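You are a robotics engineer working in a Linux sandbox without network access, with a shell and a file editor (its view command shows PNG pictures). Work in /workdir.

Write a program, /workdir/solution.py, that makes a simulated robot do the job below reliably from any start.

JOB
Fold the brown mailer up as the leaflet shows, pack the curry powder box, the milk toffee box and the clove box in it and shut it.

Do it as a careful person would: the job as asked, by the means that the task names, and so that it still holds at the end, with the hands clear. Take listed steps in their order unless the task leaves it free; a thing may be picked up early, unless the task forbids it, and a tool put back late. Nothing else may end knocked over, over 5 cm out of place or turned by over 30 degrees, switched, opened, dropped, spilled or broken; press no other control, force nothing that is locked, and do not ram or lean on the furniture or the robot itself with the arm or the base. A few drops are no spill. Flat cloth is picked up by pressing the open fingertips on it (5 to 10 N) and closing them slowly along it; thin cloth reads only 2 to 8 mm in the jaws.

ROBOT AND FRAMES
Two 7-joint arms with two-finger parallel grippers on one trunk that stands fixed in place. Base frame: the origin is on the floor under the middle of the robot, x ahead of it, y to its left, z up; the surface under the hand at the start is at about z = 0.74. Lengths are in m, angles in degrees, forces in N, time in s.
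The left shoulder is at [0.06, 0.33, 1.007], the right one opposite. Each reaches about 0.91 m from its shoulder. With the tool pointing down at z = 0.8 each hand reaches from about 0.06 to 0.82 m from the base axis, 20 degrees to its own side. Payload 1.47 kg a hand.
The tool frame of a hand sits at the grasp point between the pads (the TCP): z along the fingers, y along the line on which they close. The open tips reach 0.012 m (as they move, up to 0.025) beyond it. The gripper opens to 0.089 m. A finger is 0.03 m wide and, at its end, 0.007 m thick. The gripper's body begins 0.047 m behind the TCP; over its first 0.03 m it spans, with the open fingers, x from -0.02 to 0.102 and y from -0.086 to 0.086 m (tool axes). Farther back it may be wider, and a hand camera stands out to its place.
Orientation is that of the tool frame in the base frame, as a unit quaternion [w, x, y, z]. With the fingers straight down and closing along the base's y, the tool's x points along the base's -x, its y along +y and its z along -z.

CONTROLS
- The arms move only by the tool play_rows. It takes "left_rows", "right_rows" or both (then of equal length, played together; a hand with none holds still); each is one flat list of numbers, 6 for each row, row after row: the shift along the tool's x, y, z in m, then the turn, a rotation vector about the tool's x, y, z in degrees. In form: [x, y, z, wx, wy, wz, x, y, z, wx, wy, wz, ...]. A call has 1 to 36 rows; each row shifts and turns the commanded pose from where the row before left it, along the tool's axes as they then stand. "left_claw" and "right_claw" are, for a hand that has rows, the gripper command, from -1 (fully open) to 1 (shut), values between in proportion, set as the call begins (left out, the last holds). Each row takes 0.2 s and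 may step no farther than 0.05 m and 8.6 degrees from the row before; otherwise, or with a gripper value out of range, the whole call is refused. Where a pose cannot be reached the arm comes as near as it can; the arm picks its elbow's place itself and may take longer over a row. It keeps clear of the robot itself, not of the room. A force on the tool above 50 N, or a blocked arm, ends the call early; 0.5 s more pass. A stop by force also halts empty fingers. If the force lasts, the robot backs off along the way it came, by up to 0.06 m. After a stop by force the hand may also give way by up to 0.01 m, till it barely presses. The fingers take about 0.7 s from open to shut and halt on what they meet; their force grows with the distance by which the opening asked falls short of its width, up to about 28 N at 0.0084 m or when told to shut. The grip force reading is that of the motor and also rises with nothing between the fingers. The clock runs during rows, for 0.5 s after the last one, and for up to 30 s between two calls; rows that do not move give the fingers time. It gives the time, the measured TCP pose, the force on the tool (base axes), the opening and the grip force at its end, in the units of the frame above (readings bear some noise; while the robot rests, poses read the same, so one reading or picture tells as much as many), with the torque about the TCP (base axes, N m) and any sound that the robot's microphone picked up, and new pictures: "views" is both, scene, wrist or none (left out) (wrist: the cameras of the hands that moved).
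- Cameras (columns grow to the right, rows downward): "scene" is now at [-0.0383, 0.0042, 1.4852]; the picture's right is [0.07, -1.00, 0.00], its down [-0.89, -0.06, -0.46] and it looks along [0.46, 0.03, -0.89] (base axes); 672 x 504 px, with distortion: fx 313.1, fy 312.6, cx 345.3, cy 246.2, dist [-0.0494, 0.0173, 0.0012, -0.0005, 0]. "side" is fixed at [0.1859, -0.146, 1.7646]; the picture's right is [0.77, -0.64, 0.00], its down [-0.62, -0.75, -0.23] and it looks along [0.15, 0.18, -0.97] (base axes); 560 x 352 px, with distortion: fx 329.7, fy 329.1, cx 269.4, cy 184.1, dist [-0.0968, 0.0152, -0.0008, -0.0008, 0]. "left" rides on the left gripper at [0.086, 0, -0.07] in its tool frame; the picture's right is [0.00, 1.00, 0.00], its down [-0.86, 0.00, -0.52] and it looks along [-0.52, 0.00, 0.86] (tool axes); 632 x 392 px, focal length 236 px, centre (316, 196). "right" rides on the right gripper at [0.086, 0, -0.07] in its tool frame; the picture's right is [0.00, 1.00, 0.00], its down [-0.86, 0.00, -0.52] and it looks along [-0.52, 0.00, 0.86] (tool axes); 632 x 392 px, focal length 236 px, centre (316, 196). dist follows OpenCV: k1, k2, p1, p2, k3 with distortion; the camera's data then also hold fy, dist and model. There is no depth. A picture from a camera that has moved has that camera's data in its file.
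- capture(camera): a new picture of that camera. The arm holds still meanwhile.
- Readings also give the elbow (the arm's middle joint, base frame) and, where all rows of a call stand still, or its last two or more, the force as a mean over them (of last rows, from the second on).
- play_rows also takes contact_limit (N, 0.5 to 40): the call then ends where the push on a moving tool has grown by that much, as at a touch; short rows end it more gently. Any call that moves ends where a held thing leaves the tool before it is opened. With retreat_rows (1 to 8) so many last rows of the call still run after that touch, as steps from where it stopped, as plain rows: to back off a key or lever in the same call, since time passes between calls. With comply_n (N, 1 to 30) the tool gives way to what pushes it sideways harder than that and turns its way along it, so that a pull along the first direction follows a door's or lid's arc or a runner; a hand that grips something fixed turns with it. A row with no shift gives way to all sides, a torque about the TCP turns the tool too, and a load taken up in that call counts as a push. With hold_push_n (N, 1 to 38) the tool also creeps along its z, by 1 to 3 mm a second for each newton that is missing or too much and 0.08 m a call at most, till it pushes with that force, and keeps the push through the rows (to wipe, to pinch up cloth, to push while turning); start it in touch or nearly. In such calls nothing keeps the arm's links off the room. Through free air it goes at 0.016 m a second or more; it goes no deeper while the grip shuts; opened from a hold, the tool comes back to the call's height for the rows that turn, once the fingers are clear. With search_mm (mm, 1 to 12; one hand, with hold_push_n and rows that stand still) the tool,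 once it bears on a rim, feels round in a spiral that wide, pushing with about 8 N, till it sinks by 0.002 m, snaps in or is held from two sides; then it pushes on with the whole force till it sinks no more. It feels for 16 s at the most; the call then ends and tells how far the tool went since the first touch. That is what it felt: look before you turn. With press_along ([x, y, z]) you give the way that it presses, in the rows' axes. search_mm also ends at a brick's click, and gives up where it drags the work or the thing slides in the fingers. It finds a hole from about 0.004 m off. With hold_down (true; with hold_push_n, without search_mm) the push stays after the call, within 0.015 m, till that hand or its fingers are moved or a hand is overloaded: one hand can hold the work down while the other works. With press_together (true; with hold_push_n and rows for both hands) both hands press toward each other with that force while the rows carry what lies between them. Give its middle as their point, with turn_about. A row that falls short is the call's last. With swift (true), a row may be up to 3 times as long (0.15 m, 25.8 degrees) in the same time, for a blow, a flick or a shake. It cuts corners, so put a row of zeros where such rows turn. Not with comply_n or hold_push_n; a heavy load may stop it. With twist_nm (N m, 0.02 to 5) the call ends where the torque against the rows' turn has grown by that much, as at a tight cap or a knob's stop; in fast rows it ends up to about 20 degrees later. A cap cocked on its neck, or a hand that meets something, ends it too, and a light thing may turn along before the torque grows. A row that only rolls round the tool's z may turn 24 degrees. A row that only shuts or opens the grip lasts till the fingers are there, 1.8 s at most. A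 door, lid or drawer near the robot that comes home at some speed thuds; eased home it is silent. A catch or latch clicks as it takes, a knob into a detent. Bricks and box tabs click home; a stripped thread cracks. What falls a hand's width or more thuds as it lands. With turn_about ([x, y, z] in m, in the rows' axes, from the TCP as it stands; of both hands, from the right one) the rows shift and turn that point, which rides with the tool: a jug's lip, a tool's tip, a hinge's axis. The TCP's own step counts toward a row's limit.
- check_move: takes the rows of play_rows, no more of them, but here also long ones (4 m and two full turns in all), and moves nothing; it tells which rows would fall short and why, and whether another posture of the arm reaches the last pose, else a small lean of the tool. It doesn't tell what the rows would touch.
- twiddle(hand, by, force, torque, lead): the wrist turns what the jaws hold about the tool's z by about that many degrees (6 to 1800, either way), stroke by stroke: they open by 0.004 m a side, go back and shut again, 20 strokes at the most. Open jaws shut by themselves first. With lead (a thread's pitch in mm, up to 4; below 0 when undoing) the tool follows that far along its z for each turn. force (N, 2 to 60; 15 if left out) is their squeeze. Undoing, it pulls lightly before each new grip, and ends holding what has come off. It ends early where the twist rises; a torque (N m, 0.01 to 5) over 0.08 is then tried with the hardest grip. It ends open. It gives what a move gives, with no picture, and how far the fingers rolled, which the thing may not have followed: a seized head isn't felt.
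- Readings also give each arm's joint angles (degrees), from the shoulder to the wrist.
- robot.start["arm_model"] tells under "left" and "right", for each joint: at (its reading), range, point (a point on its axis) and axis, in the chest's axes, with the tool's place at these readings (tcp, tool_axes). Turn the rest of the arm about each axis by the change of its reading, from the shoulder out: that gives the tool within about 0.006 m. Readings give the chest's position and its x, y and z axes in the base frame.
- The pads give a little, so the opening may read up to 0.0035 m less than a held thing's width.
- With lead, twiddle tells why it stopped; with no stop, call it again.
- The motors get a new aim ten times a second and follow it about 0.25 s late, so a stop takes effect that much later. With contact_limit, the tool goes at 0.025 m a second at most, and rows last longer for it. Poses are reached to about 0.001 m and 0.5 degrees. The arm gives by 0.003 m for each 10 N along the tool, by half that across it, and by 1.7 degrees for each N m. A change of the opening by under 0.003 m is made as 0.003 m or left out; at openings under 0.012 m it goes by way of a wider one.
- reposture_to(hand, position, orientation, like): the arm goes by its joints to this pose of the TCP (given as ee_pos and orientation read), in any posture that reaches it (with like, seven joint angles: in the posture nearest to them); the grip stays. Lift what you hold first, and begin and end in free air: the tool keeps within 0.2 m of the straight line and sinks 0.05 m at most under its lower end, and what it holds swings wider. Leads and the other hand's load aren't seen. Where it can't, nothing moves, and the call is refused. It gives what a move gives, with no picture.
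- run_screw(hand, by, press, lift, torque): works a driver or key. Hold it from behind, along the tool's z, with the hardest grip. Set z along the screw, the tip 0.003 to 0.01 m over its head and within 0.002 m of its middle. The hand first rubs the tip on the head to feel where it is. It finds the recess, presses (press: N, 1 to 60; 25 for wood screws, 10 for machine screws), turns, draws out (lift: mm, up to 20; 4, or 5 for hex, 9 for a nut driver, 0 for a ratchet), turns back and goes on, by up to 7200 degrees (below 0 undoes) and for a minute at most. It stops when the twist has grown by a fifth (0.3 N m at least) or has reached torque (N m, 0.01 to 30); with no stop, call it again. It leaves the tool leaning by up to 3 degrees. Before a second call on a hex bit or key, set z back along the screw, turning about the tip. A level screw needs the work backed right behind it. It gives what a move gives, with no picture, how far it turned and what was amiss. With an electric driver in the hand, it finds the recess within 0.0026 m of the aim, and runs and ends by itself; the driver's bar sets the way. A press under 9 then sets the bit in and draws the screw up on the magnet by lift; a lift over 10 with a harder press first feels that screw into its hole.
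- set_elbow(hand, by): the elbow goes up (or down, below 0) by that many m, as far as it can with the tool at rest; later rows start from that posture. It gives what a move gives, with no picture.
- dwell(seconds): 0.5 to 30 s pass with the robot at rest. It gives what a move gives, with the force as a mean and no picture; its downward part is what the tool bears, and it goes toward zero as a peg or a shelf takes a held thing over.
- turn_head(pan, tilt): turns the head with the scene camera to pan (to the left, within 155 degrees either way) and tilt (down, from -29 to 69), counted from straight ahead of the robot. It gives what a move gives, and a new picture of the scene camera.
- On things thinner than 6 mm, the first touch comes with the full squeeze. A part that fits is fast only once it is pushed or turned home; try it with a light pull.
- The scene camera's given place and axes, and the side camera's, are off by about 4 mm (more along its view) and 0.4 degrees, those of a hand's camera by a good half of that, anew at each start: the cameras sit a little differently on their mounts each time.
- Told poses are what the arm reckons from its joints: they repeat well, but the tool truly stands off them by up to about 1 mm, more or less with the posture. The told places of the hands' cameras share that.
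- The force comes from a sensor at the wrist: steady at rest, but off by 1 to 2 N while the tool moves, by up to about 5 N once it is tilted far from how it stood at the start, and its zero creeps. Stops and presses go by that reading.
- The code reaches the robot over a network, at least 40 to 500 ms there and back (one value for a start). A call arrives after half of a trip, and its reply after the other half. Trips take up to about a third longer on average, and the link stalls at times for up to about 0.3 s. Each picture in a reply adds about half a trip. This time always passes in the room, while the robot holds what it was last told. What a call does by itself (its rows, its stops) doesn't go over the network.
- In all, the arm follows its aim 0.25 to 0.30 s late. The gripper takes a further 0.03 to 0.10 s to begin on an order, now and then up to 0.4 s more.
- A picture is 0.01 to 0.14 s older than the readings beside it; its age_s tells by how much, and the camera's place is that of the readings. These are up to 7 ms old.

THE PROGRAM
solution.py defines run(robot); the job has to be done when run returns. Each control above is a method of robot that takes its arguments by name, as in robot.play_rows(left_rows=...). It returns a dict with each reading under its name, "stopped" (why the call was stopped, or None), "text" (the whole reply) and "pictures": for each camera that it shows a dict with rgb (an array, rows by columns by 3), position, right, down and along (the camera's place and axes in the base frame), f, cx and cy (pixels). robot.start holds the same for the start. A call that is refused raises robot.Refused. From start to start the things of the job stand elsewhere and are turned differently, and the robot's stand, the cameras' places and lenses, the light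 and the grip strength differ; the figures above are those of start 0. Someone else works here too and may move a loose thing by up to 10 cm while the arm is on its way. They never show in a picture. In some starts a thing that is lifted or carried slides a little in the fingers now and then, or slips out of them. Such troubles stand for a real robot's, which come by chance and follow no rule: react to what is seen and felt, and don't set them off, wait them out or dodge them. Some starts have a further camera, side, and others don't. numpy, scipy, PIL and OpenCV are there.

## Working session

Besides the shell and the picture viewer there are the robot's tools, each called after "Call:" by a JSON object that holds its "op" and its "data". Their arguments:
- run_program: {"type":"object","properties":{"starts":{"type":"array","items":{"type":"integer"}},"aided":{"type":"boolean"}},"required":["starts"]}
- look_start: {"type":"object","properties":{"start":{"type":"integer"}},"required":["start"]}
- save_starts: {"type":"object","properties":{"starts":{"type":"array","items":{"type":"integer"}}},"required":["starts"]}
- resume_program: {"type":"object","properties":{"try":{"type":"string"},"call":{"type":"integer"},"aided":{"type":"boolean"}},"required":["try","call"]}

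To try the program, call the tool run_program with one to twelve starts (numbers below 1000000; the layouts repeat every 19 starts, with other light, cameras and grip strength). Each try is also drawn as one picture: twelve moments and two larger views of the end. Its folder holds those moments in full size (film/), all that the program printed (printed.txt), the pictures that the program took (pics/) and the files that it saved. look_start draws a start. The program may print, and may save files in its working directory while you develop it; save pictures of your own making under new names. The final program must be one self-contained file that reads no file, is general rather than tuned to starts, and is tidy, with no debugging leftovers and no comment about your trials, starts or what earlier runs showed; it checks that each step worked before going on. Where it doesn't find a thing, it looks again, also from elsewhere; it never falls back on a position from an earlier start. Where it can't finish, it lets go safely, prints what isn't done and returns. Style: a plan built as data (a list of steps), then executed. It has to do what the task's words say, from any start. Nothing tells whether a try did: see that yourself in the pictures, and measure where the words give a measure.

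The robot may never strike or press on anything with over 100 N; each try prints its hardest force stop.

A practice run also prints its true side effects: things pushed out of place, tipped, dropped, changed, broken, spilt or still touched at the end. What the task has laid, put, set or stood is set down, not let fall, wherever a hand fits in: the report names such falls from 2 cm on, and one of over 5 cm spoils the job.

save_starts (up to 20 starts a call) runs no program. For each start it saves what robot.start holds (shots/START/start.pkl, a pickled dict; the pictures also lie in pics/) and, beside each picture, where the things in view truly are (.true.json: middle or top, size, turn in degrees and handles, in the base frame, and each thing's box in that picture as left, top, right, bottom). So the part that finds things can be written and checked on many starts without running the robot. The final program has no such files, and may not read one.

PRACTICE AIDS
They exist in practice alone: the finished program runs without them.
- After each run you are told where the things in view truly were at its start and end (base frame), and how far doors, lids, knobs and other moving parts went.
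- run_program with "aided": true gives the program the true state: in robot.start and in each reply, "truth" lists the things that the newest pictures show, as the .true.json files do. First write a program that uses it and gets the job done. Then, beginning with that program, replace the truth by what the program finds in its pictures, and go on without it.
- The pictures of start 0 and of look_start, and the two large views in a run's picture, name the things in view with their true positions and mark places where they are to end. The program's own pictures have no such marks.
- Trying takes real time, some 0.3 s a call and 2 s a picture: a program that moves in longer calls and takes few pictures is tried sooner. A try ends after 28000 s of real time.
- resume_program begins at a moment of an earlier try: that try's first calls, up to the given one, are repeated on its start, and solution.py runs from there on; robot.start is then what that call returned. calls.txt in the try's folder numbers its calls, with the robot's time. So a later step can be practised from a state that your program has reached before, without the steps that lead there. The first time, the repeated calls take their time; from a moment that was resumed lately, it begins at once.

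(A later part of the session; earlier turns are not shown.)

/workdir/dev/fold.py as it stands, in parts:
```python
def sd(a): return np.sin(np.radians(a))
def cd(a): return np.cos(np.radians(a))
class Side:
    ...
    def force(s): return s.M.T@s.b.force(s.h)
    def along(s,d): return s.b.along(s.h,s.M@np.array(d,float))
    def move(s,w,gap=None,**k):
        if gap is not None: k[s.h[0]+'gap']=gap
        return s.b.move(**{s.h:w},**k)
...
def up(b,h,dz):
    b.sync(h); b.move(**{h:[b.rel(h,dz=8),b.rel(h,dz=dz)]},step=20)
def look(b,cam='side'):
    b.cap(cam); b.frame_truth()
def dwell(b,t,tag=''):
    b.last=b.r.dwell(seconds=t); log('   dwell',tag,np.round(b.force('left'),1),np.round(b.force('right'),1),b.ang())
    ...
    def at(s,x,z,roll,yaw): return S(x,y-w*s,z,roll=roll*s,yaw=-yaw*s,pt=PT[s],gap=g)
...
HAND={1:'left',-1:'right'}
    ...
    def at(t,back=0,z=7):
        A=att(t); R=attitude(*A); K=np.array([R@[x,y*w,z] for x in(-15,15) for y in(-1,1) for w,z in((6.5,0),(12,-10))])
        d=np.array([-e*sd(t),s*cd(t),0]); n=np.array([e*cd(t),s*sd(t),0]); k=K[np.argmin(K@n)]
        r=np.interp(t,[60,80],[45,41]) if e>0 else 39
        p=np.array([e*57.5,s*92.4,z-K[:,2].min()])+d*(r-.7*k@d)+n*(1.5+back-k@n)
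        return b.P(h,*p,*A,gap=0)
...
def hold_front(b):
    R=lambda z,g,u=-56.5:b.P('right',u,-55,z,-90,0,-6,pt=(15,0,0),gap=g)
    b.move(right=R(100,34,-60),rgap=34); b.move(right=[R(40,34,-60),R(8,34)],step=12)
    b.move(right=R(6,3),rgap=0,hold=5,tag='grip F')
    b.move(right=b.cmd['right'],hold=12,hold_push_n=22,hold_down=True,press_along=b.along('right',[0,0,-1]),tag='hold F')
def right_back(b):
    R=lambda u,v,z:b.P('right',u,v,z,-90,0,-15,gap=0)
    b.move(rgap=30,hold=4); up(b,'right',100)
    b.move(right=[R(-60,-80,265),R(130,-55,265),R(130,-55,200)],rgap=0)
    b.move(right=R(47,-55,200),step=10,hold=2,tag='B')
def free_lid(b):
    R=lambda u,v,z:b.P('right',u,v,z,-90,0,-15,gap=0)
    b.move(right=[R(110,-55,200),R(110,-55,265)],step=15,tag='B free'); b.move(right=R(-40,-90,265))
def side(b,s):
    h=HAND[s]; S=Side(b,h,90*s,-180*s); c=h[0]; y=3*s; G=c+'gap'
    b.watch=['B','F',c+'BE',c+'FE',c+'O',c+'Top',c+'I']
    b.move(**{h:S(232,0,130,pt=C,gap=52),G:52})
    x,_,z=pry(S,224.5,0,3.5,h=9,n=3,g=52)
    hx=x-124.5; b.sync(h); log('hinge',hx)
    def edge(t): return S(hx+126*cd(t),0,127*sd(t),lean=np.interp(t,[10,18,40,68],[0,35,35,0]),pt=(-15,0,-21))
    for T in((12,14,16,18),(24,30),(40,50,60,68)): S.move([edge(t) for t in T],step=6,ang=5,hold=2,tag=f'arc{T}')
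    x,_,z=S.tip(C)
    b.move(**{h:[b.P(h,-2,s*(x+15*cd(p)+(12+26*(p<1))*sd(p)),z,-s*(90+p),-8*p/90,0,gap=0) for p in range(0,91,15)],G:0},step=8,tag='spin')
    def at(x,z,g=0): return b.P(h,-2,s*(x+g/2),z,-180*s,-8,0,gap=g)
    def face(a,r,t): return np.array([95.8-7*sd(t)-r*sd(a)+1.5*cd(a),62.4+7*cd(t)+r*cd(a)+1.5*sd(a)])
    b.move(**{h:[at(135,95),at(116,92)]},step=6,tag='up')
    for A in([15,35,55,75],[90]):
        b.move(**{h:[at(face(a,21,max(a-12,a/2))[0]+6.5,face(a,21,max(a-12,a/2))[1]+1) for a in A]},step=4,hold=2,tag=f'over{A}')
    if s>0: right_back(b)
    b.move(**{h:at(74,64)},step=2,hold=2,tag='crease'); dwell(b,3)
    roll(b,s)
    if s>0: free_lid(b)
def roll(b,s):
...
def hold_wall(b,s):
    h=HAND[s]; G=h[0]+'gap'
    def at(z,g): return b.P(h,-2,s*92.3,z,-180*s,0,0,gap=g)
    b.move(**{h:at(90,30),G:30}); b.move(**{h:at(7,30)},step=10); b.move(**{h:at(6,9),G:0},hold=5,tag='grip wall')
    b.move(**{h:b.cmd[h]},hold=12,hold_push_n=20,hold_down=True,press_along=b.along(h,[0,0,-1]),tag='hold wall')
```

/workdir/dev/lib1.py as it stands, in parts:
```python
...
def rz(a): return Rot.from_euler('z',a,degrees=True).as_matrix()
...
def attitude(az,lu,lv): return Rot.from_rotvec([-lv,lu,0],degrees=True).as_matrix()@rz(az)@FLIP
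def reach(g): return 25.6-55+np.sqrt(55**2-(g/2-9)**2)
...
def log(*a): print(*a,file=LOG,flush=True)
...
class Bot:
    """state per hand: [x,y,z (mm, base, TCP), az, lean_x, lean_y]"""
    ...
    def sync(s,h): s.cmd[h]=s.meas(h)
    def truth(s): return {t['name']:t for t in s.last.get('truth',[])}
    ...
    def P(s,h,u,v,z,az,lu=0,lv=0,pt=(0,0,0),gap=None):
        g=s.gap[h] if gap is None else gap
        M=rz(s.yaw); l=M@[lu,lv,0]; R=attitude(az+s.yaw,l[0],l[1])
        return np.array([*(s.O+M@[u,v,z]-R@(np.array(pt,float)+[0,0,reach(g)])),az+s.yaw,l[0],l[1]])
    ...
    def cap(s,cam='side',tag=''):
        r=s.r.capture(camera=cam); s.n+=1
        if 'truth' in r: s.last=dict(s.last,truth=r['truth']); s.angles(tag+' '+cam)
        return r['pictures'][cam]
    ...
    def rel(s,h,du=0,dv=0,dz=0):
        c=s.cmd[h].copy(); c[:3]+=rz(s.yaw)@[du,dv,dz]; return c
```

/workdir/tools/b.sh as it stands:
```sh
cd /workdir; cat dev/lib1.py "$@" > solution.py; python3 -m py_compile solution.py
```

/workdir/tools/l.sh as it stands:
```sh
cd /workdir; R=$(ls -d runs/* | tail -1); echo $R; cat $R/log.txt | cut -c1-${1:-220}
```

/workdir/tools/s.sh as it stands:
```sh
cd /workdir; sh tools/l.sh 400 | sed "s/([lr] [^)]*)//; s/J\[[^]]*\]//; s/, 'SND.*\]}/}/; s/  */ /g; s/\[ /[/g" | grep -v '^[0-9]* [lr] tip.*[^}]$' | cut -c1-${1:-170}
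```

Call:
{"op": "resume_program", "data": {"try": "023_start9", "call": 128, "aided": true}}

```text
start 9: the program ran to its end; ended at 591 s after 113 calls; force stops 6, the hardest at 79 N; side effects: mailer lid is still touched; mailer left side is still touched; mailer left inner is still touched; mailer flap is still touched; picture: runs/036_start9/film.png
truly, at the start (base frame, m): brown mailer middle [0.337, 0.163, 0.741], turned -98.0 degrees; curry powder box middle [0.524, -0.062, 0.75], turned 18.0 degrees; brown mailer inside top [0.341, 0.162, 0.743], turned -98.0 degrees; milk toffee box middle [0.406, -0.136, 0.749], turned 9.0 degrees; clove box middle [0.547, -0.166, 0.749], turned -154.0 degrees; brown mailer back wall middle [0.423, 0.151, 0.741], turned to -0.0 degrees (shut 90.0, open 0.0); brown mailer left back ear middle [0.438, 0.267, 0.741], turned to 0.0 degrees (shut 90.0, open 0.0); brown mailer lid middle [0.508, 0.139, 0.741], turned to -0.0 degrees (shut 90.0, open 0.0); brown mailer left lid wing middle [0.523, 0.245, 0.741], turned to 0.0 degrees (shut 90.0, open 0.0); brown mailer left outer wall middle [0.354, 0.288, 0.741], turned to -0.0 degrees (shut 90.0, open 0.0); brown mailer right inner wall middle [0.311, -0.029, 0.741], turned to 0.0 degrees (shut 90.0, open 0.0); brown mailer right back ear middle [0.406, 0.035, 0.741], turned to 0.0 degrees (shut 90.0, open 0.0); brown mailer right lid wing middle [0.494, 0.033, 0.741], turned to 0.0 degrees (shut 90.0, open 0.0); cup lid middle [0.485, -0.322, 0.746], turned 90.0 degrees; brown mailer right wall top middle [0.315, 0.004, 0.741], turned to 0.0 degrees (shut 90.0, open 0.0); brown mailer left wall top middle [0.358, 0.321, 0.741], turned to 0.0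 degrees (shut 90.0, open 0.0)
truly, at the end (base frame, m): brown mailer middle [0.467, 0.248, 0.745], turned -87.0 degrees; curry powder box middle [0.524, -0.062, 0.75], turned 18.0 degrees; brown mailer inside top [0.471, 0.248, 0.746], turned -87.0 degrees; milk toffee box middle [0.406, -0.136, 0.749], turned 9.0 degrees; clove box middle [0.547, -0.166, 0.749], turned -154.0 degrees; brown mailer left front ear middle [0.433, 0.339, 0.775], turned to 89.5 degrees (shut 90.0, open 0.0); brown mailer left wall top middle [0.466, 0.341, 0.806], turned to 86.3 degrees (shut 90.0, open 0.0); brown mailer left inner wall middle [0.464, 0.337, 0.776], turned to 93.0 degrees (shut 90.0, open 0.0); brown mailer left outer wall middle [0.464, 0.344, 0.775], turned to 89.6 degrees (shut 90.0, open 0.0); brown mailer left back ear middle [0.496, 0.342, 0.773], turned to 89.5 degrees (shut 90.0, open 0.0); brown mailer left lid wing middle [0.49, 0.356, 0.846], turned to -0.6 degrees (shut 90.0, open 0.0); brown mailer right front ear middle [0.441, 0.151, 0.776], turned to 82.3 degrees (shut 90.0, open 0.0); brown mailer right wall top middle [0.475, 0.092, 0.768], turned to -2.4 degrees (shut 90.0, open 0.0); brown mailer front wall middle [0.412, 0.245, 0.778], turned to 90.3 degrees (shut 90.0, open 0.0); brown mailer right inner wall middle [0.477, 0.061, 0.78], turned to 3.5 degrees (shut 90.0, open 0.0); brown mailer right outer wall middle [0.473, 0.123, 0.756], turned to 20.3 degrees (shut 90.0, open 0.0)
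truly, parts that move: brown mailer back wall turns from 90 (shut) to 0 (open) degrees: -0 at the start, -0 to 91.4 on the way, 83.9 at the end; brown mailer left back ear turns from 90 (shut) to 0 (open) degrees: 0 at the start, 0 to 100.6 on the way, 89.5 at the end; brown mailer lid turns from 90 (shut) to 0 (open) degrees: -0 at the start, -0 to 60.1 on the way, 42.4 at the end; brown mailer left lid wing turns from 90 (shut) to 0 (open) degrees: 0 at the start, -0.7 to 0 on the way, -0.6 at the end; brown mailer left outer wall turns from 90 (shut) to 0 (open) degrees: -0 at the start, -0 to 90.4 on the way, 89.6 at the end; brown mailer right inner wall turns from 90 (shut) to 0 (open) degrees: 0 at the start, -0.8 to 21.6 on the way, 3.5 at the end; brown mailer right back ear turns from 90 (shut) to 0 (open) degrees: 0 at the start, 0 to 75.9 on the way, 75.8 at the end; brown mailer right lid wing turns from 90 (shut) to 0 (open) degrees: 0 at the start, 0 to 0 on the way, 0 at the end
```

```bash
cd /workdir; sh tools/s.sh 140 | sed 's/[lr][BF]E=[0-9]* //g' | grep -v 'table\|press\|hinge\| open \|walk'
```

```text
runs/036_start9
 >> 1 side B=76 F=82 Lid=4 | [395 192 1] 0 0
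 frame [395.4 192. 740. ] 0.1
5 grip F r tip[-56.4 -40.1 8.6] F[-0.4 -1.1 2.1] gap2.7 
6 hold F r tip[-55.3 -38.7 8.6] F[-3.7 -7.2 20.6] 
 >> 7 side B=76 F=90 | [3 0 2] 0 0
 frame [397.6 191.6 740. ] -0.2
13 edge l tip[0.7 242.3 0.4] F[0.4 1.6 0.3] TOUCH B=76 F=90 lI=0 lO=0 lTop=0 | [0 0 2] 0 0
18 level l tip[-0.2 237.9 1.7] F[-0.7 1.7 0.4] B=76 F=90 lI=5 lO=6 lTop=5 | [1 0 2] -1 0
19 arc(12, 14, 16, 18) l tip[0.1 218.3 13.3] F[1. 1.4 1. ] B=76 F=90 lI=7 lO=11 lTop=7 | [1 0 2] -1 0
20 arc(24, 30) l tip[-0.6 207.6 37.9] F[1. 1.5 1.4] B=76 F=90 lI=9 lO=20 lTop=10 | [1 0 2] -1 0
21 arc(40, 50, 60, 68) l tip[-0.4 160. 97.2] F[0.3 1.3 -0. ] B=76 F=90 lI=8 lO=60 lTop=9 | [1 1 2] -1 0
22 spin l tip[-2.7 156.8 97.2] F[0.5 1.1 -0.4] gap0.0 B=75 F=90 lI=6 lO=63 lTop=6 | [1 1 2] -1 0
23 up l tip[-3.1 115.5 92.4] F[0.3 1.8 0.5] B=75 F=90 lI=5 lO=84 lTop=6 | [1 1 2] -1 0
24 over[15, 35, 55, 75] l tip[-2.5 75.9 75.5] F[-0.6 3.3 2.7] F=90 lI=13 lO=90 lTop=57 | [1 1 1] -1 0
25 over[90] l tip[-1.4 73.7 67.7] F[-1.9 2.6 5.8] F=90 lI=25 lO=90 lTop=66 | [1 1 1] -1 0
29 B r tip[47.8 -55.7 200.2] F[0.4 -0.9 0.4] B=91 F=87 lI=19 lO=90 lTop=74 | [1 0 1] -1 0
30 crease l tip[-1.3 74.7 63.9] F[1.2 0.6 3.2] B=91 F=86 lI=18 lO=88 lTop=83 | [-1 0 1] -2 0
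 dwell [1.1 0.5 3.1] [-0.1 -0.9 0.3] B=91 F=86 lI=18 lO=88 lTop=83 Lid=6 T=1 | [-1 0 1] -2 0
31 out l tip[-2.6 61.6 74.1] F[-0.1 1.1 0.7] B=91 F=86 lI=14 lO=88 lTop=67 | [-4 -5 1] -3 0
37 100 l tip[-2. 77.2 57.4] F[-0.8 0. 3.5] B=91 F=85 lI=24 lO=84 lTop=85 | [-5 -13 1] -3 0
38 down115 l tip[-2.5 74.2 46.6] F[0.4 0.1 2. ] gap50.5 B=91 F=86 lI=32 lO=88 lTop=90 | [-5 -11 1] -3 0
39 down130 l tip[-2.3 76.3 36.5] F[0.1 -0.1 2. ] gap46.4 B=91 F=86 lI=39 lO=88 lTop=97 | [-5 -11 1] -4 0
40 down143 l tip[-2.8 79.2 25.3] F[-0.5 0.2 0.9] gap42.2 B=90 F=86 lI=42 lO=89 lTop=98 | [-5 1 2] -5 0
41 down153 l tip[-1.9 81.1 18.8] F[0.4 0.5 2.4] gap34.6 B=90 F=86 lI=52 lO=89 lTop=98 | [-5 0 1] -5 0
42 down160 l tip[-2.8 84.3 15.1] F[-0.1 -0.4 1.6] gap29.6 B=90 F=86 lI=59 lO=89 lTop=98 | [-5 1 1] -4 0
43 narrow23 l tip[-2.6 86.4 16.3] F[-0.5 -0.5 0.3] gap25.5 B=91 F=86 lI=64 lO=89 lTop=97 | [-3 1 2] -3 0
44 narrow17 l tip[-3. 89.8 17.1] F[-0.4 0.5 0.8] gap21.3 B=91 F=86 lI=82 lO=89 lTop=84 | [-2 3 2] -1 0
45 narrow11 l tip[-2.6 92.1 17.4] F[-0.4 -0.1 0.7] gap16.0 B=91 F=86 lI=99 lO=89 lTop=74 | [0 3 2] -1 0
46 narrow0 l tip[-2.8 93.3 17.3] F[-0.6 0.1 0.1] gap9.5 B=91 F=86 lI=110 lO=90 lTop=70 | [0 1 2] 0 0
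47 drag l tip[-1.5 93.3 17.3] F[-0.9 0.1 2.2] B=91 F=86 lI=110 lO=90 lTop=70 | [1 1 2] 0 0
48 drag l tip[-1.4 93.3 17.1] F[-3. 0.8 8.1] B=91 F=86 lI=110 lO=90 lTop=70 | [1 1 1] 0 0
49 drag l tip[-0.8 93.2 15.5] F[-5.2 3.6 16.5] B=91 F=86 lI=110 lO=90 lTop=71 | [1 1 1] 0 0
53 touch l tip[-2.1 91. 66.4] F[-0.4 0.5 0.7] TOUCH {'heard': 'click, click'} B=91 F=88 lI=98 lO=90 lTop=81 | [-3 0 1] -3 0
54 seat l tip[-0.5 89.7 64.1] F[-8. 0.3 22. ] B=91 F=88 lI=86 lO=90 lTop=94 | [-2 0 1] -3 0
56 B free r tip[110.4 -56.1 265.1] F[0. -1. -0.5] B=91 F=88 lI=86 lO=90 lTop=93 | [-3 1 1] -3 0
 >> 59 side B=91 F=88 lI=86 lO=90 lTop=93 Lid=5 T=1 | [-3 1 1] -3 0
 frame [395.4 192.8 740. ] -3.1
62 grip wall l tip[15.2 88. 39.3] F[-0.1 0.1 5.1] gap10.3 stopped in row 2 (left hand): the force on the tool passed its limit at 55 N (the 
63 hold wall l tip[17.8 87.9 39.3] F[-5.9 1.3 19. ] B=85 F=90 lI=91 lO=90 lTop=89 | [14 -4 28] -1 28
 >> 64 side B=85 F=90 lI=91 lO=90 lTop=89 Lid=59 T=-1 | [14 -4 28] -1 28
 frame [409.3 188.1 740. ] -4.1
70 edge r tip[-1.2 -241.7 0.5] F[-0.4 -0.7 -0.2] TOUCH F=90 rI=0 rO=1 rTop=0 | [3 0 27] 0 27
75 level r tip[-0.3 -238.8 1.8] F[0.3 -2.1 -0.6] F=90 rI=2 rO=4 rTop=2 | [6 1 26] 0 26
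76 arc(12, 14, 16, 18) r tip[-0.3 -219.5 12.9] F[-0.5 -1.8 0.1] F=90 rI=4 rO=7 rTop=4 | [7 1 26] 0 26
77 arc(24, 30) r tip[-0.3 -209.1 37. ] F[0.2 -1.9 -0.5] F=90 rI=8 rO=14 rTop=9 | [7 0 26] 0 26
78 arc(40, 50, 60, 68) r tip[-0. -160.9 95.9] F[0. -2. 0.7] F=89 rI=8 rO=59 rTop=8 | [7 0 26] 0 25
79 spin r tip[-1.9 -157.5 96.8] F[0.6 -2.4 1.9] gap0.0 F=89 rI=22 rO=42 rTop=30 | [4 2 25] -2 25
80 up r tip[3.2 -151. 96. ] F[0.3 -8.6 2.9] HELD F=89 rI=21 rO=41 rTop=33 | [7 5 25] -1 25
81 over[15, 35, 55, 75] r tip[7.5 -141. 94.4] F[-0.2 -2.9 0.4] stopped in row 9 (right hand): the force on the tool passed its limit at 54 N
82 over[90] r tip[12.6 -123.9 89.5] F[-0. -4. 1.3] stopped in row 11 (right hand): the force on the tool passed its limit at 54 N (the readi
83 crease r tip[14.1 -109.1 85.6] F[0.6 -2.6 0.5] stopped in row 18 (right hand): the force on the tool passed its limit at 52 N (the readin
 dwell [-0.5 2.1 3.8] [0.1 -2.3 0.9] F=89 lI=92 lO=90 lTop=87 rI=10 rO=51 rTop=25 | [25 45 22] 5 21
84 out r tip[11. -91.1 78.4] F[1.1 -3.4 0.8] stopped in row 13 (right hand): the force on the tool passed its limit at 54 N (the readings ar
90 100 r tip[-1.2 -78.4 58.4] F[0.3 -3.9 3. ] F=88 rI=3 rO=62 rTop=-3 | [32 62 18] 7 17
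91 down115 r tip[-2.5 -74. 49. ] F[-0.8 -5.2 5.2] gap53.2 F=90 rI=3 rO=60 rTop=-3 | [33 63 17] 6 16
92 down130 r tip[-1.8 -76.9 36.3] F[-0.8 -3.7 4.3] gap49.8 F=91 rI=3 rO=55 rTop=-3 | [40 63 12] 6 10
93 down143 r tip[-2.1 -79.1 24.6] F[-0.2 -0.9 0.9] gap42.2 HELD F=91 rI=3 rO=22 rTop=-3 | [45 63 9] 7 8
94 down143 r tip[-1.9 -78.9 25.7] F[-0. -0.8 0.4] gap41.4 F=91 rI=3 rO=23 rTop=-3 | [45 63 10] 7 8
95 down153 r tip[-2.2 -79.9 19.9] F[-0.3 1.2 2.7] gap36.5 F=91 rI=3 rO=15 rTop=-3 | [46 62 8] 7 7
96 down160 r tip[-1.4 -86.3 13.5] F[-0.2 -1. 0.9] gap28.5 F=91 rI=3 rO=7 rTop=-2 | [50 63 6] 6 4
97 narrow23 r tip[-2.2 -86.5 16.3] F[-0.2 -1.5 0.7] gap23.2 F=91 rI=3 rO=11 rTop=-2 | [50 64 5] 6 4
98 narrow17 r tip[-2.9 -89.1 16.8] F[0.2 -1.2 0.2] gap17.5 HELD F=91 rI=3 rO=13 rTop=-2 | [51 63 5] 6 3
99 narrow17 r tip[-2.2 -89.1 16.9] F[-0.6 -1.4 0.2] gap17.5 F=91 rI=3 rO=13 rTop=-2 | [51 63 5] 6 3
100 narrow11 r tip[-2. -92. 17.7] F[0.1 -0.7 0.2] gap10.3 F=91 rI=3 rO=13 rTop=-2 | [52 64 4] 7 3
101 narrow0 r tip[-2.1 -93.1 18.4] F[-0.1 -0.7 0.1] gap0.0 F=91 rI=4 rO=15 rTop=-2 | [52 64 5] 7 3
102 drag r tip[-2.2 -93. 16.3] F[-0.1 -0.9 0.1] F=91 rI=4 rO=16 rTop=-2 | [52 64 5] 7 3
103 drag r tip[-2.3 -92.9 14.1] F[-0. -0.7 0. ] F=91 rI=4 rO=16 rTop=-2 | [52 64 5] 7 3
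104 drag r tip[-2. -93.1 12. ] F[-0.2 -1. 0.3] F=91 rI=4 rO=16 rTop=-2 | [52 64 5] 7 3
108 touch r tip[-2.4 -90.9 60. ] F[-0.1 -0.4 0.1] F=90 rI=4 rO=20 rTop=-2 | [53 64 5] 7 3
109 seat r tip[-2.1 -90.2 1.4] F[-1.4 -3.4 6.3] F=90 rI=4 rO=20 rTop=-2 | [52 64 5] 7 3
 >> 111 side F=90 lI=93 lO=90 lTop=86 rI=4 rO=20 rTop=-2 | [53 64 5] 7 3
 frame [466.6 247.7 740. ] 2.8
```

```bash
cd /workdir; python3 - <<'E'
s=open('dev/fold.py').read()
s=s.replace("def at(z,g): return b.P(h,-2,s*92.3,z,-180*s,0,0,gap=g)","def at(z,g): return b.P(h,-4,s*92.3,z,-180*s,-10,0,gap=g)")
s=s.replace("b.move(**{h:at(7,30)},step=10); b.move(**{h:at(6,9),G:0}","b.move(**{h:at(12,30)},step=10,contact_limit=8); b.move(**{h:at(11,9),G:0}")
s=s.replace("    if s>0: right_back(b)\n    b.move(**{h:at(74,64)},step=2,hold=2,tag='crease'); dwell(b,3)\n    roll(b,s)\n    if s>0: free_lid(b)",
"    if s>0: right_back(b)\n    b.move(**{h:at(74,64)},step=2,hold=2,tag='crease')\n    if s>0: free_lid(b); hold_front(b)\n    roll(b,s)")
open('dev/fold.py','w').write(s)
E
cat > dev/e13.py <<'E'
def resume(robot,l,r):
    b=Bot(robot); b.cmd['left'][3]=l; b.cmd['right'][3]=r; b.sync('left'); b.sync('right'); look(b); return b
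def run(robot):
    b=resume(robot,-180,-90)
    b.move(right=b.P('right',-40,-200,265,90)); look(b)
    hold_wall(b,1); look(b); side(b,-1); look(b)
    b.move(lgap=30,hold=4); up(b,'left',120); look(b)
E
sh tools/b.sh dev/fold.py dev/e13.py; sed -n 184,188p runs/036_start9/calls.txt; grep -n 'B free\|^57\|^58' runs/036_start9/log.txt | cut -c1-90
```

```text
184 468.3 s play_rows
185 471.1 s play_rows
186 472.9 s play_rows
187 478.3 s play_rows
188 478.6 s capture
60:56 B free  r tip[110.4 -56.1 265.1] F[ 0.  -1.  -0.5]   B=91 F=88 lBE=90 lFE=90 lI=86 l
61:57   r tip[-39.7 -91.5 265.4] F[-0.1 -0.9  0.4]   B=91 F=88 lBE=90 lFE=90 lI=86 lO=90 l
62:58   r tip[ -40.1 -201.4  264.7] F[-0.2 -0.8 -0.1]   B=91 F=88 lBE=90 lFE=90 lI=86 lO=9
```

Call:
{"op": "resume_program", "data": {"try": "036_start9", "call": 185, "aided": true}}

```text
start 9: the program ran to its end; ended at 592 s after 57 calls; force stops 0; side effects: none; picture: runs/037_start9/film.png
truly, at the start (base frame, m): brown mailer middle [0.337, 0.163, 0.741], turned -98.0 degrees; curry powder box middle [0.524, -0.062, 0.75], turned 18.0 degrees; brown mailer inside top [0.341, 0.162, 0.743], turned -98.0 degrees; milk toffee box middle [0.406, -0.136, 0.749], turned 9.0 degrees; clove box middle [0.547, -0.166, 0.749], turned -154.0 degrees; brown mailer back wall middle [0.423, 0.151, 0.741], turned to -0.0 degrees (shut 90.0, open 0.0); brown mailer left back ear middle [0.438, 0.267, 0.741], turned to 0.0 degrees (shut 90.0, open 0.0); brown mailer lid middle [0.508, 0.139, 0.741], turned to -0.0 degrees (shut 90.0, open 0.0); brown mailer left lid wing middle [0.523, 0.245, 0.741], turned to 0.0 degrees (shut 90.0, open 0.0); brown mailer left outer wall middle [0.354, 0.288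, 0.741], turned to -0.0 degrees (shut 90.0, open 0.0); brown mailer right inner wall middle [0.311, -0.029, 0.741], turned to 0.0 degrees (shut 90.0, open 0.0); brown mailer right back ear middle [0.406, 0.035, 0.741], turned to 0.0 degrees (shut 90.0, open 0.0); brown mailer right lid wing middle [0.494, 0.033, 0.741], turned to 0.0 degrees (shut 90.0, open 0.0); cup lid middle [0.485, -0.322, 0.746], turned 90.0 degrees; brown mailer right wall top middle [0.315, 0.004, 0.741], turned to 0.0 degrees (shut 90.0, open 0.0); brown mailer left wall top middle [0.358, 0.321, 0.741], turned to 0.0 degrees (shut 90.0, open 0.0)
truly, at the end (base frame, m): brown mailer middle [0.399, 0.192, 0.741], turned -93.0 degrees; curry powder box middle [0.524, -0.062, 0.75], turned 18.0 degrees; brown mailer inside top [0.403, 0.191, 0.743], turned -93.0 degrees; milk toffee box middle [0.406, -0.136, 0.749], turned 9.0 degrees; clove box middle [0.547, -0.166, 0.749], turned -154.0 degrees; brown mailer right lid wing middle [0.448, 0.082, 0.858], turned to 0.0 degrees (shut 90.0, open 0.0); brown mailer left lid wing middle [0.458, 0.296, 0.858], turned to -0.6 degrees (shut 90.0, open 0.0); brown mailer right wall top middle [0.395, 0.099, 0.802], turned to 93.0 degrees (shut 90.0, open 0.0); brown mailer left wall top middle [0.403, 0.284, 0.802], turned to 93.3 degrees (shut 90.0, open 0.0); brown mailer lid middle [0.453, 0.189, 0.857], turned to 4.6 degrees (shut 90.0, open 0.0); brown mailer right inner wall middle [0.395, 0.103, 0.772], turned to 86.3 degrees (shut 90.0, open 0.0); brown mailer right outer wall middle [0.395, 0.096, 0.772], turned to 89.5 degrees (shut 90.0, open 0.0); brown mailer left outer wall middle [0.403, 0.288, 0.772], turned to 89.6 degrees (shut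 90.0, open 0.0); brown mailer left inner wall middle [0.403, 0.28, 0.772], turned to 86.0 degrees (shut 90.0, open 0.0); brown mailer left front ear middle [0.371, 0.285, 0.771], turned to 89.5 degrees (shut 90.0, open 0.0); brown mailer tuck flap middle [0.447, 0.189, 0.939], turned to 1.0 degrees (shut 90.0, open 0.0)
truly, parts that move: brown mailer back wall turns from 90 (shut) to 0 (open) degrees: -0 at the start, -0 to 91.4 on the way, 88.9 at the end; brown mailer left back ear turns from 90 (shut) to 0 (open) degrees: 0 at the start, 0 to 100.6 on the way, 89.5 at the end; brown mailer lid turns from 90 (shut) to 0 (open) degrees: -0 at the start, -0 to 7.5 on the way, 4.6 at the end; brown mailer left lid wing turns from 90 (shut) to 0 (open) degrees: 0 at the start, -0.7 to 0 on the way, -0.6 at the end; brown mailer left outer wall turns from 90 (shut) to 0 (open) degrees: -0 at the start, -0 to 90.4 on the way, 89.6 at the end; brown mailer right inner wall turns from 90 (shut) to 0 (open) degrees: 0 at the start, 0 to 109.6 on the way, 86.3 at the end; brown mailer right back ear turns from 90 (shut) to 0 (open) degrees: 0 at the start, 0 to 90.1 on the way, 90.1 at the end; brown mailer right lid wing turns from 90 (shut) to 0 (open) degrees: 0 at the start, 0 to 0 on the way, 0 at the end
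```

```bash
cd /workdir; sh tools/s.sh 140 | sed 's/[lr][BF]E=[0-9]* //g' | grep -v 'table\|press\|hinge\| open \|walk\|arc\|down1[145]'
```

```text
runs/037_start9
 >> 1 side B=91 F=88 lI=86 lO=90 lTop=93 Lid=5 T=1 | [395 193 1] -3 0
 frame [395.4 192.8 740. ] -3.1
 >> 3 side B=91 F=88 lI=86 lO=90 lTop=93 Lid=5 T=1 | [0 0 1] 0 0
 frame [395.4 192.8 740. ] -3.1
6 grip wall l tip[-3.8 93.1 11.3] F[0. 0.4 0.3] gap9.1 
7 hold wall l tip[-1.2 92.7 11.4] F[-6. 1.3 19.5] 
 >> 8 side B=91 F=88 lI=87 lO=90 lTop=93 Lid=5 T=1 | [3 0 1] 0 0
 frame [397.7 193.1 740. ] -3.1
14 edge r tip[-0.8 -243.2 0.3] F[-0.3 -1.6 0. ] TOUCH B=91 F=88 rI=0 rO=0 rTop=0 | [0 0 1] 0 0
19 level r tip[-0.5 -238.5 2. ] F[-0.2 -2. -0.5] B=91 F=88 rI=4 rO=5 rTop=4 | [1 1 2] 0 0
23 spin r tip[-1.5 -159.2 96.5] F[-0.9 -2.2 0.8] gap0.0 F=88 rI=6 rO=61 rTop=6 | [2 1 2] 0 0
24 up r tip[-1.3 -116.7 92. ] F[-0.8 -1.8 0.5] rI=5 rO=82 rTop=6 | [2 1 2] 0 0
25 over[15, 35, 55, 75] r tip[-1. -77. 74.2] F[0. -4. 2.7] rI=11 rO=90 rTop=59 | [2 1 1] 0 0
26 over[90] r tip[-1.2 -73.9 68.3] F[0.3 -3. 2.9] rI=10 rO=90 rTop=76 | [2 1 1] 0 0
27 crease r tip[-1.5 -72.9 64.9] F[1.3 -1.6 4. ] rI=9 rO=90 rTop=85 | [2 1 1] 0 0
28 out r tip[-2.1 -60.9 74.2] F[0. -1.6 1.3] rI=5 rO=90 rTop=72 | [2 1 1] 0 0
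34 100 r tip[-1.5 -77.9 56.6] F[0.3 -1.4 1.3] rI=8 rO=90 rTop=93 | [2 1 1] 0 0
36 down130 r tip[-1.9 -76.4 35.9] F[-0. -0.2 2. ] gap47.5 rI=30 rO=89 rTop=98 | [2 0 1] 0 0
39 down160 r tip[-1.5 -84.2 14.9] F[-0.2 0.3 1.1] gap30.4 F=88 rI=60 rO=89 rTop=98 | [2 0 1] 0 0
40 narrow23 r tip[-1.4 -84.9 15.2] F[0.5 3.6 0.3] gap25.8 F=88 rI=64 rO=89 rTop=97 | [2 0 2] 0 0
41 narrow17 r tip[-1.3 -89.3 17.2] F[1.2 4.2 -0.5] gap18.2 rI=91 rO=89 rTop=78 | [2 0 2] 0 0
42 narrow11 r tip[-1.8 -93.3 16.6] F[0.7 0.9 -0.1] gap11.8 HELD rI=110 rO=90 rTop=69 | [2 -1 2] 0 0
43 narrow11 r tip[-1.9 -92.6 16.9] F[-0.3 -1.2 0.2] gap11.0 rI=110 rO=90 rTop=69 | [2 -1 2] 0 0
44 narrow0 r tip[-1.9 -93.6 16.8] F[-0.1 -2.8 0.3] gap9.1 rI=108 rO=90 rTop=72 | [2 0 2] 0 0
45 drag r tip[-1.9 -93.6 16.3] F[-1.2 -2.6 1.8] rI=108 rO=90 rTop=72 | [2 0 1] 0 0
46 drag r tip[-1.7 -93.6 16.2] F[-1.8 -3.5 6. ] rI=108 rO=90 rTop=73 | [2 0 1] 0 0
47 drag r tip[-1.7 -93.3 16. ] F[-4.6 -9.7 17.1] ERR[0 0 5 0 0 0] rI=107 rO=90 rTop=73 | [2 0 1] 0 0
51 touch r tip[-2.8 -90.8 66.3] F[-0.1 -1.3 0.4] TOUCH {'heard': 'click, click'} rI=98 rO=90 rTop=81 | [2 0 1] 0 0
52 seat r tip[-2.2 -88.3 64.1] F[-4.1 -7.8 21.4] rI=86 rO=90 rTop=94 | [3 0 1] 0 0
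 >> 54 side B=89 F=89 lI=86 lO=90 lTop=94 rI=86 rO=90 rTop=93 | [3 0 2] 0 0
 frame [400.6 192.8 740. ] -3.1
 >> 57 side lI=86 lO=90 lTop=93 Lid=5 rI=86 rO=90 rTop=93 | [-2 -1 1] 0 0
 frame [399. 191.7 740. ] -2.7
```

```bash
cd /workdir; cat > dev/shut.py <<'E'
def resume(robot,l,r):
    b=Bot(robot); b.cmd['left'][3]=l; b.cmd['right'][3]=r; b.sync('left'); b.sync('right'); look(b); return b
def pack(b,name,width,v,slide):
    t=b.truth()[name]; c=np.array(t['centre'])*1000; az=(t['yaw']-10)%180+10; log(t)
    def src(z,g): return np.array([*(np.array([c[0],c[1],740+z])-attitude(az,12*cd(az),12*sd(az))@[0,0,reach(g)]),az,12*cd(az),12*sd(az)])
    b.move(right=src(150,70),rgap=70); b.move(right=src(9,width),step=20,contact_limit=None) if 0 else b.move(right=src(9,width),step=20)
    f=b.force('right'); b.move(rgap=0,hold=6,tag='grip')
    b.move(right=src(150,width),hold=3,tag='lift'); log('weight',b.force('right')-f)
    R=lambda v,z,g=width,u=3:b.P('right',u,v,z,180,-12,0,gap=g)
    b.move(right=[R(-150,150,u=-30),R(v,150,u=-10)]); b.move(right=R(v,20),step=15,tag='in')
    b.move(right=R(v,9),step=2,contact_limit=2,tag='down')
    b.move(rgap=width+5,hold=3,tag='open'); b.sync('right'); b.move(right=R(v,50,width+5),step=15)
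    if slide:
        s=np.sign(v); b.move(right=R(v-s*(width/2+16),45,0),rgap=0,hold=2); b.move(right=R(v-s*(width/2+16),13,0),step=10)
        b.move(right=R(s*(72-width-6.5),13,0),step=4,tag='slide'); b.move(right=[R(s*(66-width-6.5),13,0),R(0,50,0)])
    b.move(right=[R(0,150,u=-10),R(-150,150,u=-30)])
    b.cap(); log([(n[:5],np.round(rz(-b.yaw)@(np.array(q['centre'])*1000-b.O)),round(q['yaw']-b.yaw)) for n,q in b.truth().items() if 'box' in n])
def clamp_flap(b,s):
    h=HAND[s]; G=h[0]+'gap'; H=lambda z,g,u=56:b.P(h,u,35*s,z,-90,0,0,gap=g)
    b.move(**{h:[b.P(h,-20,150*s,270,-90),H(270,50,50)],G:50}); b.move(**{h:H(195,50,50)},step=15)
    b.move(**{h:H(195,3),G:0},hold=5,tag='clamp')
    b.move(**{h:b.cmd[h]},hold=6,hold_push_n=5,hold_down=True,press_along=b.along(h,[0,0,-1]),tag='press')
def unclamp(b,s):
    h=HAND[s]; b.move(**{h[0]+'gap':40},hold=3); up(b,h,70); b.move(**{h:b.P(h,-20,200*s,270,-90)})
def wing(b,s,peak=152):
    h=HAND[s]; A=(-180*s,0,55*s); R=attitude(*A)
    K=np.array([R@[x,y*w,z] for x in(-15,15) for y in(-1,1) for w,z in((6.5,0),(12,-10))])
    def at(t,back=0):
        d=np.array([-sd(t),s*cd(t),0]); n=np.array([cd(t),s*sd(t),0]); k=K[np.argmin(K@n+1e-3*K[:,1]*s)]
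        r=np.interp(t,[0,60,90],[30,36,40])
        if t>90: r=38
        k=np.array([np.interp(t,[60,120],[-15,15]),-4*s,0])
        return b.P(h,*(np.array([56,84.4*s,128])+d*(r-k@d)+n*(1.5+back-(K[:4]@n).min()-(0 if t>20 else 0))),*A,gap=0)
    b.watch=['B','Lid','T',h[0]+'W']
    b.move(**{h:[b.P(h,0,230*s,200,-180*s,0,30*s,gap=0),b.P(h,85,200*s,170,*A,gap=0)],h[0]+'gap':0})
    b.move(**{h:at(0,12)},step=20,tag='by wing')
    for T in([0,15,30,45],[60,75,90],[105,120,135],[peak]): b.move(**{h:[at(t) for t in T]},step=6,hold=2,tag='wing')
    dwell(b,5)
    b.move(**{h:[at(t) for t in(135,120,105,90)]+[at(75,8)]},step=8,tag='back')
    b.move(**{h:b.rel(h,-10,60*s,40)},step=20,tag='out'); b.move(**{h:b.P(h,-30,230*s,230,-135*s)})
E
cat > dev/e16.py <<'E'
def run(robot):
    b=resume(robot,-180,180)
    b.move(left=b.P('left',-60,260,200,-180),right=b.P('right',-40,-200,200,180)); b.watch=['Lid']
    b.cap('scene'); pack(b,'curry powder box',40,36,1); b.cap('scene'); pack(b,'milk toffee box',42,-36,1); b.cap('scene'); pack(b,'clove box',36,0,0)
    look(b); b.move(right=b.P('right',-40,-200,270,0))
    clamp_flap(b,-1); wing(b,1); unclamp(b,-1); b.move(right=b.P('right',-40,-250,270,90)); look(b)
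    clamp_flap(b,1); wing(b,-1); unclamp(b,1); look(b)
E
sh tools/b.sh dev/fold.py dev/shut.py dev/e16.py; tail -4 runs/037_start9/calls.txt
```

```text
239 587.2 s capture
240 589.3 s play_rows
241 591.5 s play_rows
242 591.8 s capture
```

Call:
{"op": "resume_program", "data": {"try": "037_start9", "call": 241, "aided": true}}

```text
start 9: the program ran to its end; ended at 790 s after 85 calls; force stops 0; side effects: none; picture: runs/038_start9/film.png
truly, at the start (base frame, m): brown mailer middle [0.337, 0.163, 0.741], turned -98.0 degrees; curry powder box middle [0.524, -0.062, 0.75], turned 18.0 degrees; brown mailer inside top [0.341, 0.162, 0.743], turned -98.0 degrees; milk toffee box middle [0.406, -0.136, 0.749], turned 9.0 degrees; clove box middle [0.547, -0.166, 0.749], turned -154.0 degrees; brown mailer back wall middle [0.423, 0.151, 0.741], turned to -0.0 degrees (shut 90.0, open 0.0); brown mailer left back ear middle [0.438, 0.267, 0.741], turned to 0.0 degrees (shut 90.0, open 0.0); brown mailer lid middle [0.508, 0.139, 0.741], turned to -0.0 degrees (shut 90.0, open 0.0); brown mailer left lid wing middle [0.523, 0.245, 0.741], turned to 0.0 degrees (shut 90.0, open 0.0); brown mailer left outer wall middle [0.354, 0.288, 0.741], turned to -0.0 degrees (shut 90.0, open 0.0); brown mailer right inner wall middle [0.311, -0.029, 0.741], turned to 0.0 degrees (shut 90.0, open 0.0); brown mailer right back ear middle [0.406, 0.035, 0.741], turned to 0.0 degrees (shut 90.0, open 0.0); brown mailer right lid wing middle [0.494, 0.033, 0.741], turned to 0.0 degrees (shut 90.0, open 0.0); cup lid middle [0.485, -0.322, 0.746], turned 90.0 degrees; brown mailer right wall top middle [0.315, 0.004, 0.741], turned to 0.0 degrees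 (shut 90.0, open 0.0); brown mailer left wall top middle [0.358, 0.321, 0.741], turned to 0.0 degrees (shut 90.0, open 0.0)
truly, at the end (base frame, m): brown mailer middle [0.412, 0.19, 0.741], turned -93.0 degrees; curry powder box middle [0.419, 0.249, 0.753], turned 177.0 degrees; brown mailer inside top [0.416, 0.19, 0.743], turned -93.0 degrees; milk toffee box middle [0.414, 0.133, 0.752], turned 1.0 degrees; clove box middle [0.415, 0.19, 0.752], turned -3.0 degrees; brown mailer right lid wing middle [0.439, 0.103, 0.857], turned to 85.9 degrees (shut 90.0, open 0.0); brown mailer left lid wing middle [0.447, 0.275, 0.857], turned to 84.8 degrees (shut 90.0, open 0.0); brown mailer tuck flap middle [0.462, 0.188, 0.939], turned to -1.3 degrees (shut 90.0, open 0.0); brown mailer right wall top middle [0.408, 0.098, 0.802], turned to 92.9 degrees (shut 90.0, open 0.0); brown mailer left wall top middle [0.416, 0.283, 0.802], turned to 93.1 degrees (shut 90.0, open 0.0); brown mailer right outer wall middle [0.407, 0.094, 0.772], turned to 89.6 degrees (shut 90.0, open 0.0); brown mailer right front ear middle [0.376, 0.099, 0.771], turned to 89.5 degrees (shut 90.0, open 0.0); brown mailer right inner wall middle [0.408, 0.102, 0.772], turned to 86.5 degrees (shut 90.0, open 0.0); press spindle middle [0.495, 0.505, 0.789], turned 0.0 degrees; brown mailer right back ear middle [0.439, 0.096, 0.771], turned to 89.5 degrees (shut 90.0, open 0.0); brown mailer lid middle [0.466, 0.188, 0.857], turned to 3.3 degrees (shut 90.0, open 0.0)
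truly, parts that move: brown mailer back wall turns from 90 (shut) to 0 (open) degrees: -0 at the start, -0 to 91.2 on the way, 89.9 at the end; brown mailer left back ear turns from 90 (shut) to 0 (open) degrees: 0 at the start, 0 to 0 on the way, 0 at the end; brown mailer lid turns from 90 (shut) to 0 (open) degrees: -0 at the start, -0 to 5.1 on the way, 3.3 at the end; brown mailer left lid wing turns from 90 (shut) to 0 (open) degrees: 0 at the start, -0.6 to 145.4 on the way, 84.8 at the end; brown mailer left outer wall turns from 90 (shut) to 0 (open) degrees: -0 at the start, -0 to 90.4 on the way, 89.6 at the end; brown mailer right inner wall turns from 90 (shut) to 0 (open) degrees: 0 at the start, 0 to 109.6 on the way, 86.5 at the end; brown mailer right back ear turns from 90 (shut) to 0 (open) degrees: 0 at the start, 0 to 90.1 on the way, 89.5 at the end; brown mailer right lid wing turns from 90 (shut) to 0 (open) degrees: 0 at the start, 0 to 146.8 on the way, 85.9 at the end
```

```bash
cd /workdir; sh tools/s.sh 190 | sed 's/[lr][BF]E=[0-9]* //g; s/[lr]\(I\|O\|Top\)=[0-9]* //g'
```

```text
runs/038_start9
 >> 1 side Lid=5 | [399 192 1] -3 0
 frame [399. 191.7 740. ] -2.7
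 >> 3 scene | [0 0 1] 0 0
{'name': 'curry powder box', 'centre': [0.524, -0.062, 0.75], 'size': [0.085, 0.04, 0.02], 'yaw': 18.0, 'tilt': 0, 'foot_top_z': [0.74, 0.76]}
6 grip r tip[136.5 -248.1 10.8] F[-0.1 -0.8 -0.2] gap39.9 | [0 0 1] 0 0
7 lift r tip[136.8 -246.8 149.8] F[-0.3 -1.1 -0.1] | [0 0 1] 0 0
weight [-0.27141154 -0.61346212 -0.31 ]
9 in r tip[2.3 35.6 20.1] F[-0.4 -0.6 -0.6] Lid=5 | [0 0 1] 0 0
10 down r tip[2.6 35.3 14.1] F[-0.1 -0.7 0.2] TOUCH Lid=5 | [0 0 1] 0 0
11 open r tip[2.5 35.3 14.7] F[-0.1 -1. -0.1] gap44.8 Lid=5 | [0 0 1] 0 0
15 slide r tip[3.3 25.7 13.5] F[0.1 -1.4 0.4] Lid=5 | [0 0 1] 0 0
 >> 18 side F=89 Lid=5 | [0 0 1] 0 0
[('curry', array([3., 59., 13.]), 180), ('milk ', array([22., -327., 9.]), 12), ('clove', array([165., -350., 9.]), -151)]
 >> 19 scene F=89 Lid=5 | [0 0 1] 0 0
{'name': 'milk toffee box', 'centre': [0.406, -0.136, 0.749], 'size': [0.08, 0.042, 0.018], 'yaw': 9.0, 'tilt': 0, 'foot_top_z': [0.74, 0.758]}
22 grip r tip[21. -327.1 8.3] F[-0.3 -1.1 0.1] gap42.2 | [0 0 1] 0 0
23 lift r tip[20.9 -326.9 150.4] F[-0.5 -1. -0.2] | [0 0 1] 0 0
weight [-0.03703062 0.1484208 -0.61 ]
25 in r tip[1.9 -35.6 20.1] F[-0.2 -1.4 -1. ] Lid=5 | [0 0 1] 0 0
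26 down r tip[2.1 -35.6 12.1] F[0.3 -1.1 0.9] TOUCH Lid=5 | [0 0 1] 0 0
27 open r tip[2. -35.5 12.7] F[0.2 -1. 0.4] gap47.1 Lid=5 | [0 0 1] 0 0
31 slide r tip[2.5 -23.8 13. ] F[0.1 -1.1 -0.1] Lid=5 | [0 0 1] 0 0
 >> 34 side F=89 Lid=5 | [0 0 1] 0 0
[('curry', array([3., 59., 13.]), 180), ('milk ', array([4., -58., 12.]), 4), ('clove', array([165., -350., 9.]), -151)]
 >> 35 scene F=89 Lid=5 | [0 0 1] 0 0
{'name': 'clove box', 'centre': [0.547, -0.166, 0.749], 'size': [0.072, 0.036, 0.018], 'yaw': -154.0, 'tilt': 0, 'foot_top_z': [0.74, 0.758]}
38 grip r tip[163.9 -351.9 9. ] F[-0.4 -0.8 -0.1] gap35.7 | [0 0 1] 0 0
39 lift r tip[164.1 -350.7 150.7] F[-0.6 -1. 0. ] | [0 0 1] 0 0
weight [-0.35018205 -0.21673147 0.25 ]
41 in r tip[3.4 -0.4 20.3] F[-0.1 -0.6 0. ] Lid=5 | [0 0 1] 0 0
42 down r tip[2.6 -0.7 12.8] F[-0.5 -0.7 -0.2] TOUCH Lid=5 | [0 0 1] 0 0
43 open r tip[2.5 -0.7 13.2] F[-0.4 -0.9 -0.2] gap41.0 Lid=5 | [0 0 1] 0 0
 >> 46 side F=89 Lid=5 | [0 0 1] 0 0
[('curry', array([3., 59., 13.]), 180), ('milk ', array([4., -58., 12.]), 4), ('clove', array([2., -1., 12.]), 0)]
 >> 47 side F=89 Lid=5 | [0 0 1] 0 0
 frame [398.9 191.7 740. ] -2.6
51 clamp r tip[56.7 -35.1 195. ] F[-0.6 -1.2 0.6] gap2.7 Lid=1 | [0 0 1] 1 0
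52 press r tip[57. -35.1 195. ] F[-0.9 -1.3 4.4] Lid=1 | [0 0 2] 1 0
54 by wing l tip[56.1 129.3 133.1] F[0.5 16.2 10.6] ERR[2 11 5 1 -1 0] B=89 lW=9 Lid=2 T=-0 | [2 -7 3] 0 1
55 wing l tip[30.1 88.6 123.1] F[0.9 2.1 2.3] ERR[-2 -10 -5 -1 1 0] B=90 lW=87 Lid=3 T=-2 | [5 -1 2] 1 0
56 wing l tip[15.6 89.2 127.9] F[1.6 1.4 2. ] B=90 lW=87 Lid=3 T=-2 | [5 -1 1] 1 0
57 wing l tip[12.6 62.2 127.2] F[0.2 1.6 2.2] B=90 lW=129 Lid=3 T=-2 | [5 -1 2] 1 0
58 wing l tip[21.3 54.7 127.5] F[-0.9 0.8 1.9] B=90 lW=145 Lid=3 T=-2 | [6 0 2] 0 0
 dwell [-0.3 1.4 2. ] [0. -2.8 4.7] B=90 F=89 lW=145 Lid=3 T=-2 | [6 0 1] 0 0
59 back l tip[27.7 100.9 128. ] F[1. 0.3 2. ] B=90 lW=85 Lid=3 T=-2 | [6 0 2] 0 0
60 out l tip[17.3 160.6 168.2] F[1.2 0.4 2.2] B=90 lW=85 Lid=3 T=-2 | [6 0 1] 0 0
 >> 66 side lW=85 T=-1 | [6 0 1] 0 0
 frame [405. 191. 740.] -3.0
69 clamp l tip[55.5 35.4 195.1] F[-0.3 0.4 0.3] gap2.7 B=90 lW=85 Lid=1 T=-1 | [2 -1 1] 0 0
70 press l tip[56.1 35.4 195. ] F[-0.7 0.7 4.8] B=90 lW=85 Lid=1 T=-0 | [2 -1 1] 0 0
72 by wing r tip[59.3 -127.3 131.7] F[-1.5 -24.6 11.4] ERR[4 -9 4 0 0 0] B=90 Lid=4 rW=8 T=-1 | [2 8 4] 1 2
73 wing r tip[27. -90.4 124.6] F[-0.6 -2.3 0.1] ERR[-5 9 -3 1 0 0] B=90 Lid=3 rW=86 T=-3 | [7 0 2] 0 0
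74 wing r tip[16. -89.3 128. ] F[-0.1 -2.4 -0.5] B=90 Lid=3 rW=88 T=-3 | [7 0 1] 0 0
75 wing r tip[12.6 -62.1 128. ] F[-1.4 -2.3 -0. ] B=90 Lid=3 rW=130 T=-3 | [7 0 2] 0 0
76 wing r tip[21.9 -54.8 128.3] F[-2.2 -1.6 0.2] B=90 Lid=3 rW=147 T=-2 | [7 -1 2] 0 0
 dwell [0.6 1.4 5.7] [-2. -2. 0.2] B=90 F=90 lW=85 Lid=3 rW=147 T=-2 | [7 -1 1] 0 0
77 back r tip[27.4 -101. 128.4] F[-0.5 -0.8 -0.3] B=90 Lid=3 rW=86 T=-3 | [7 -1 1] 0 0
78 out r tip[17.6 -161.5 168.3] F[-0.4 -1. 0. ] B=90 Lid=3 rW=86 T=-3 | [7 -1 1] 0 0
 >> 83 side lW=85 Lid=3 rW=86 T=-1 | [7 -1 1] 0 0
 frame [412. 190. 740.] -3.0
```

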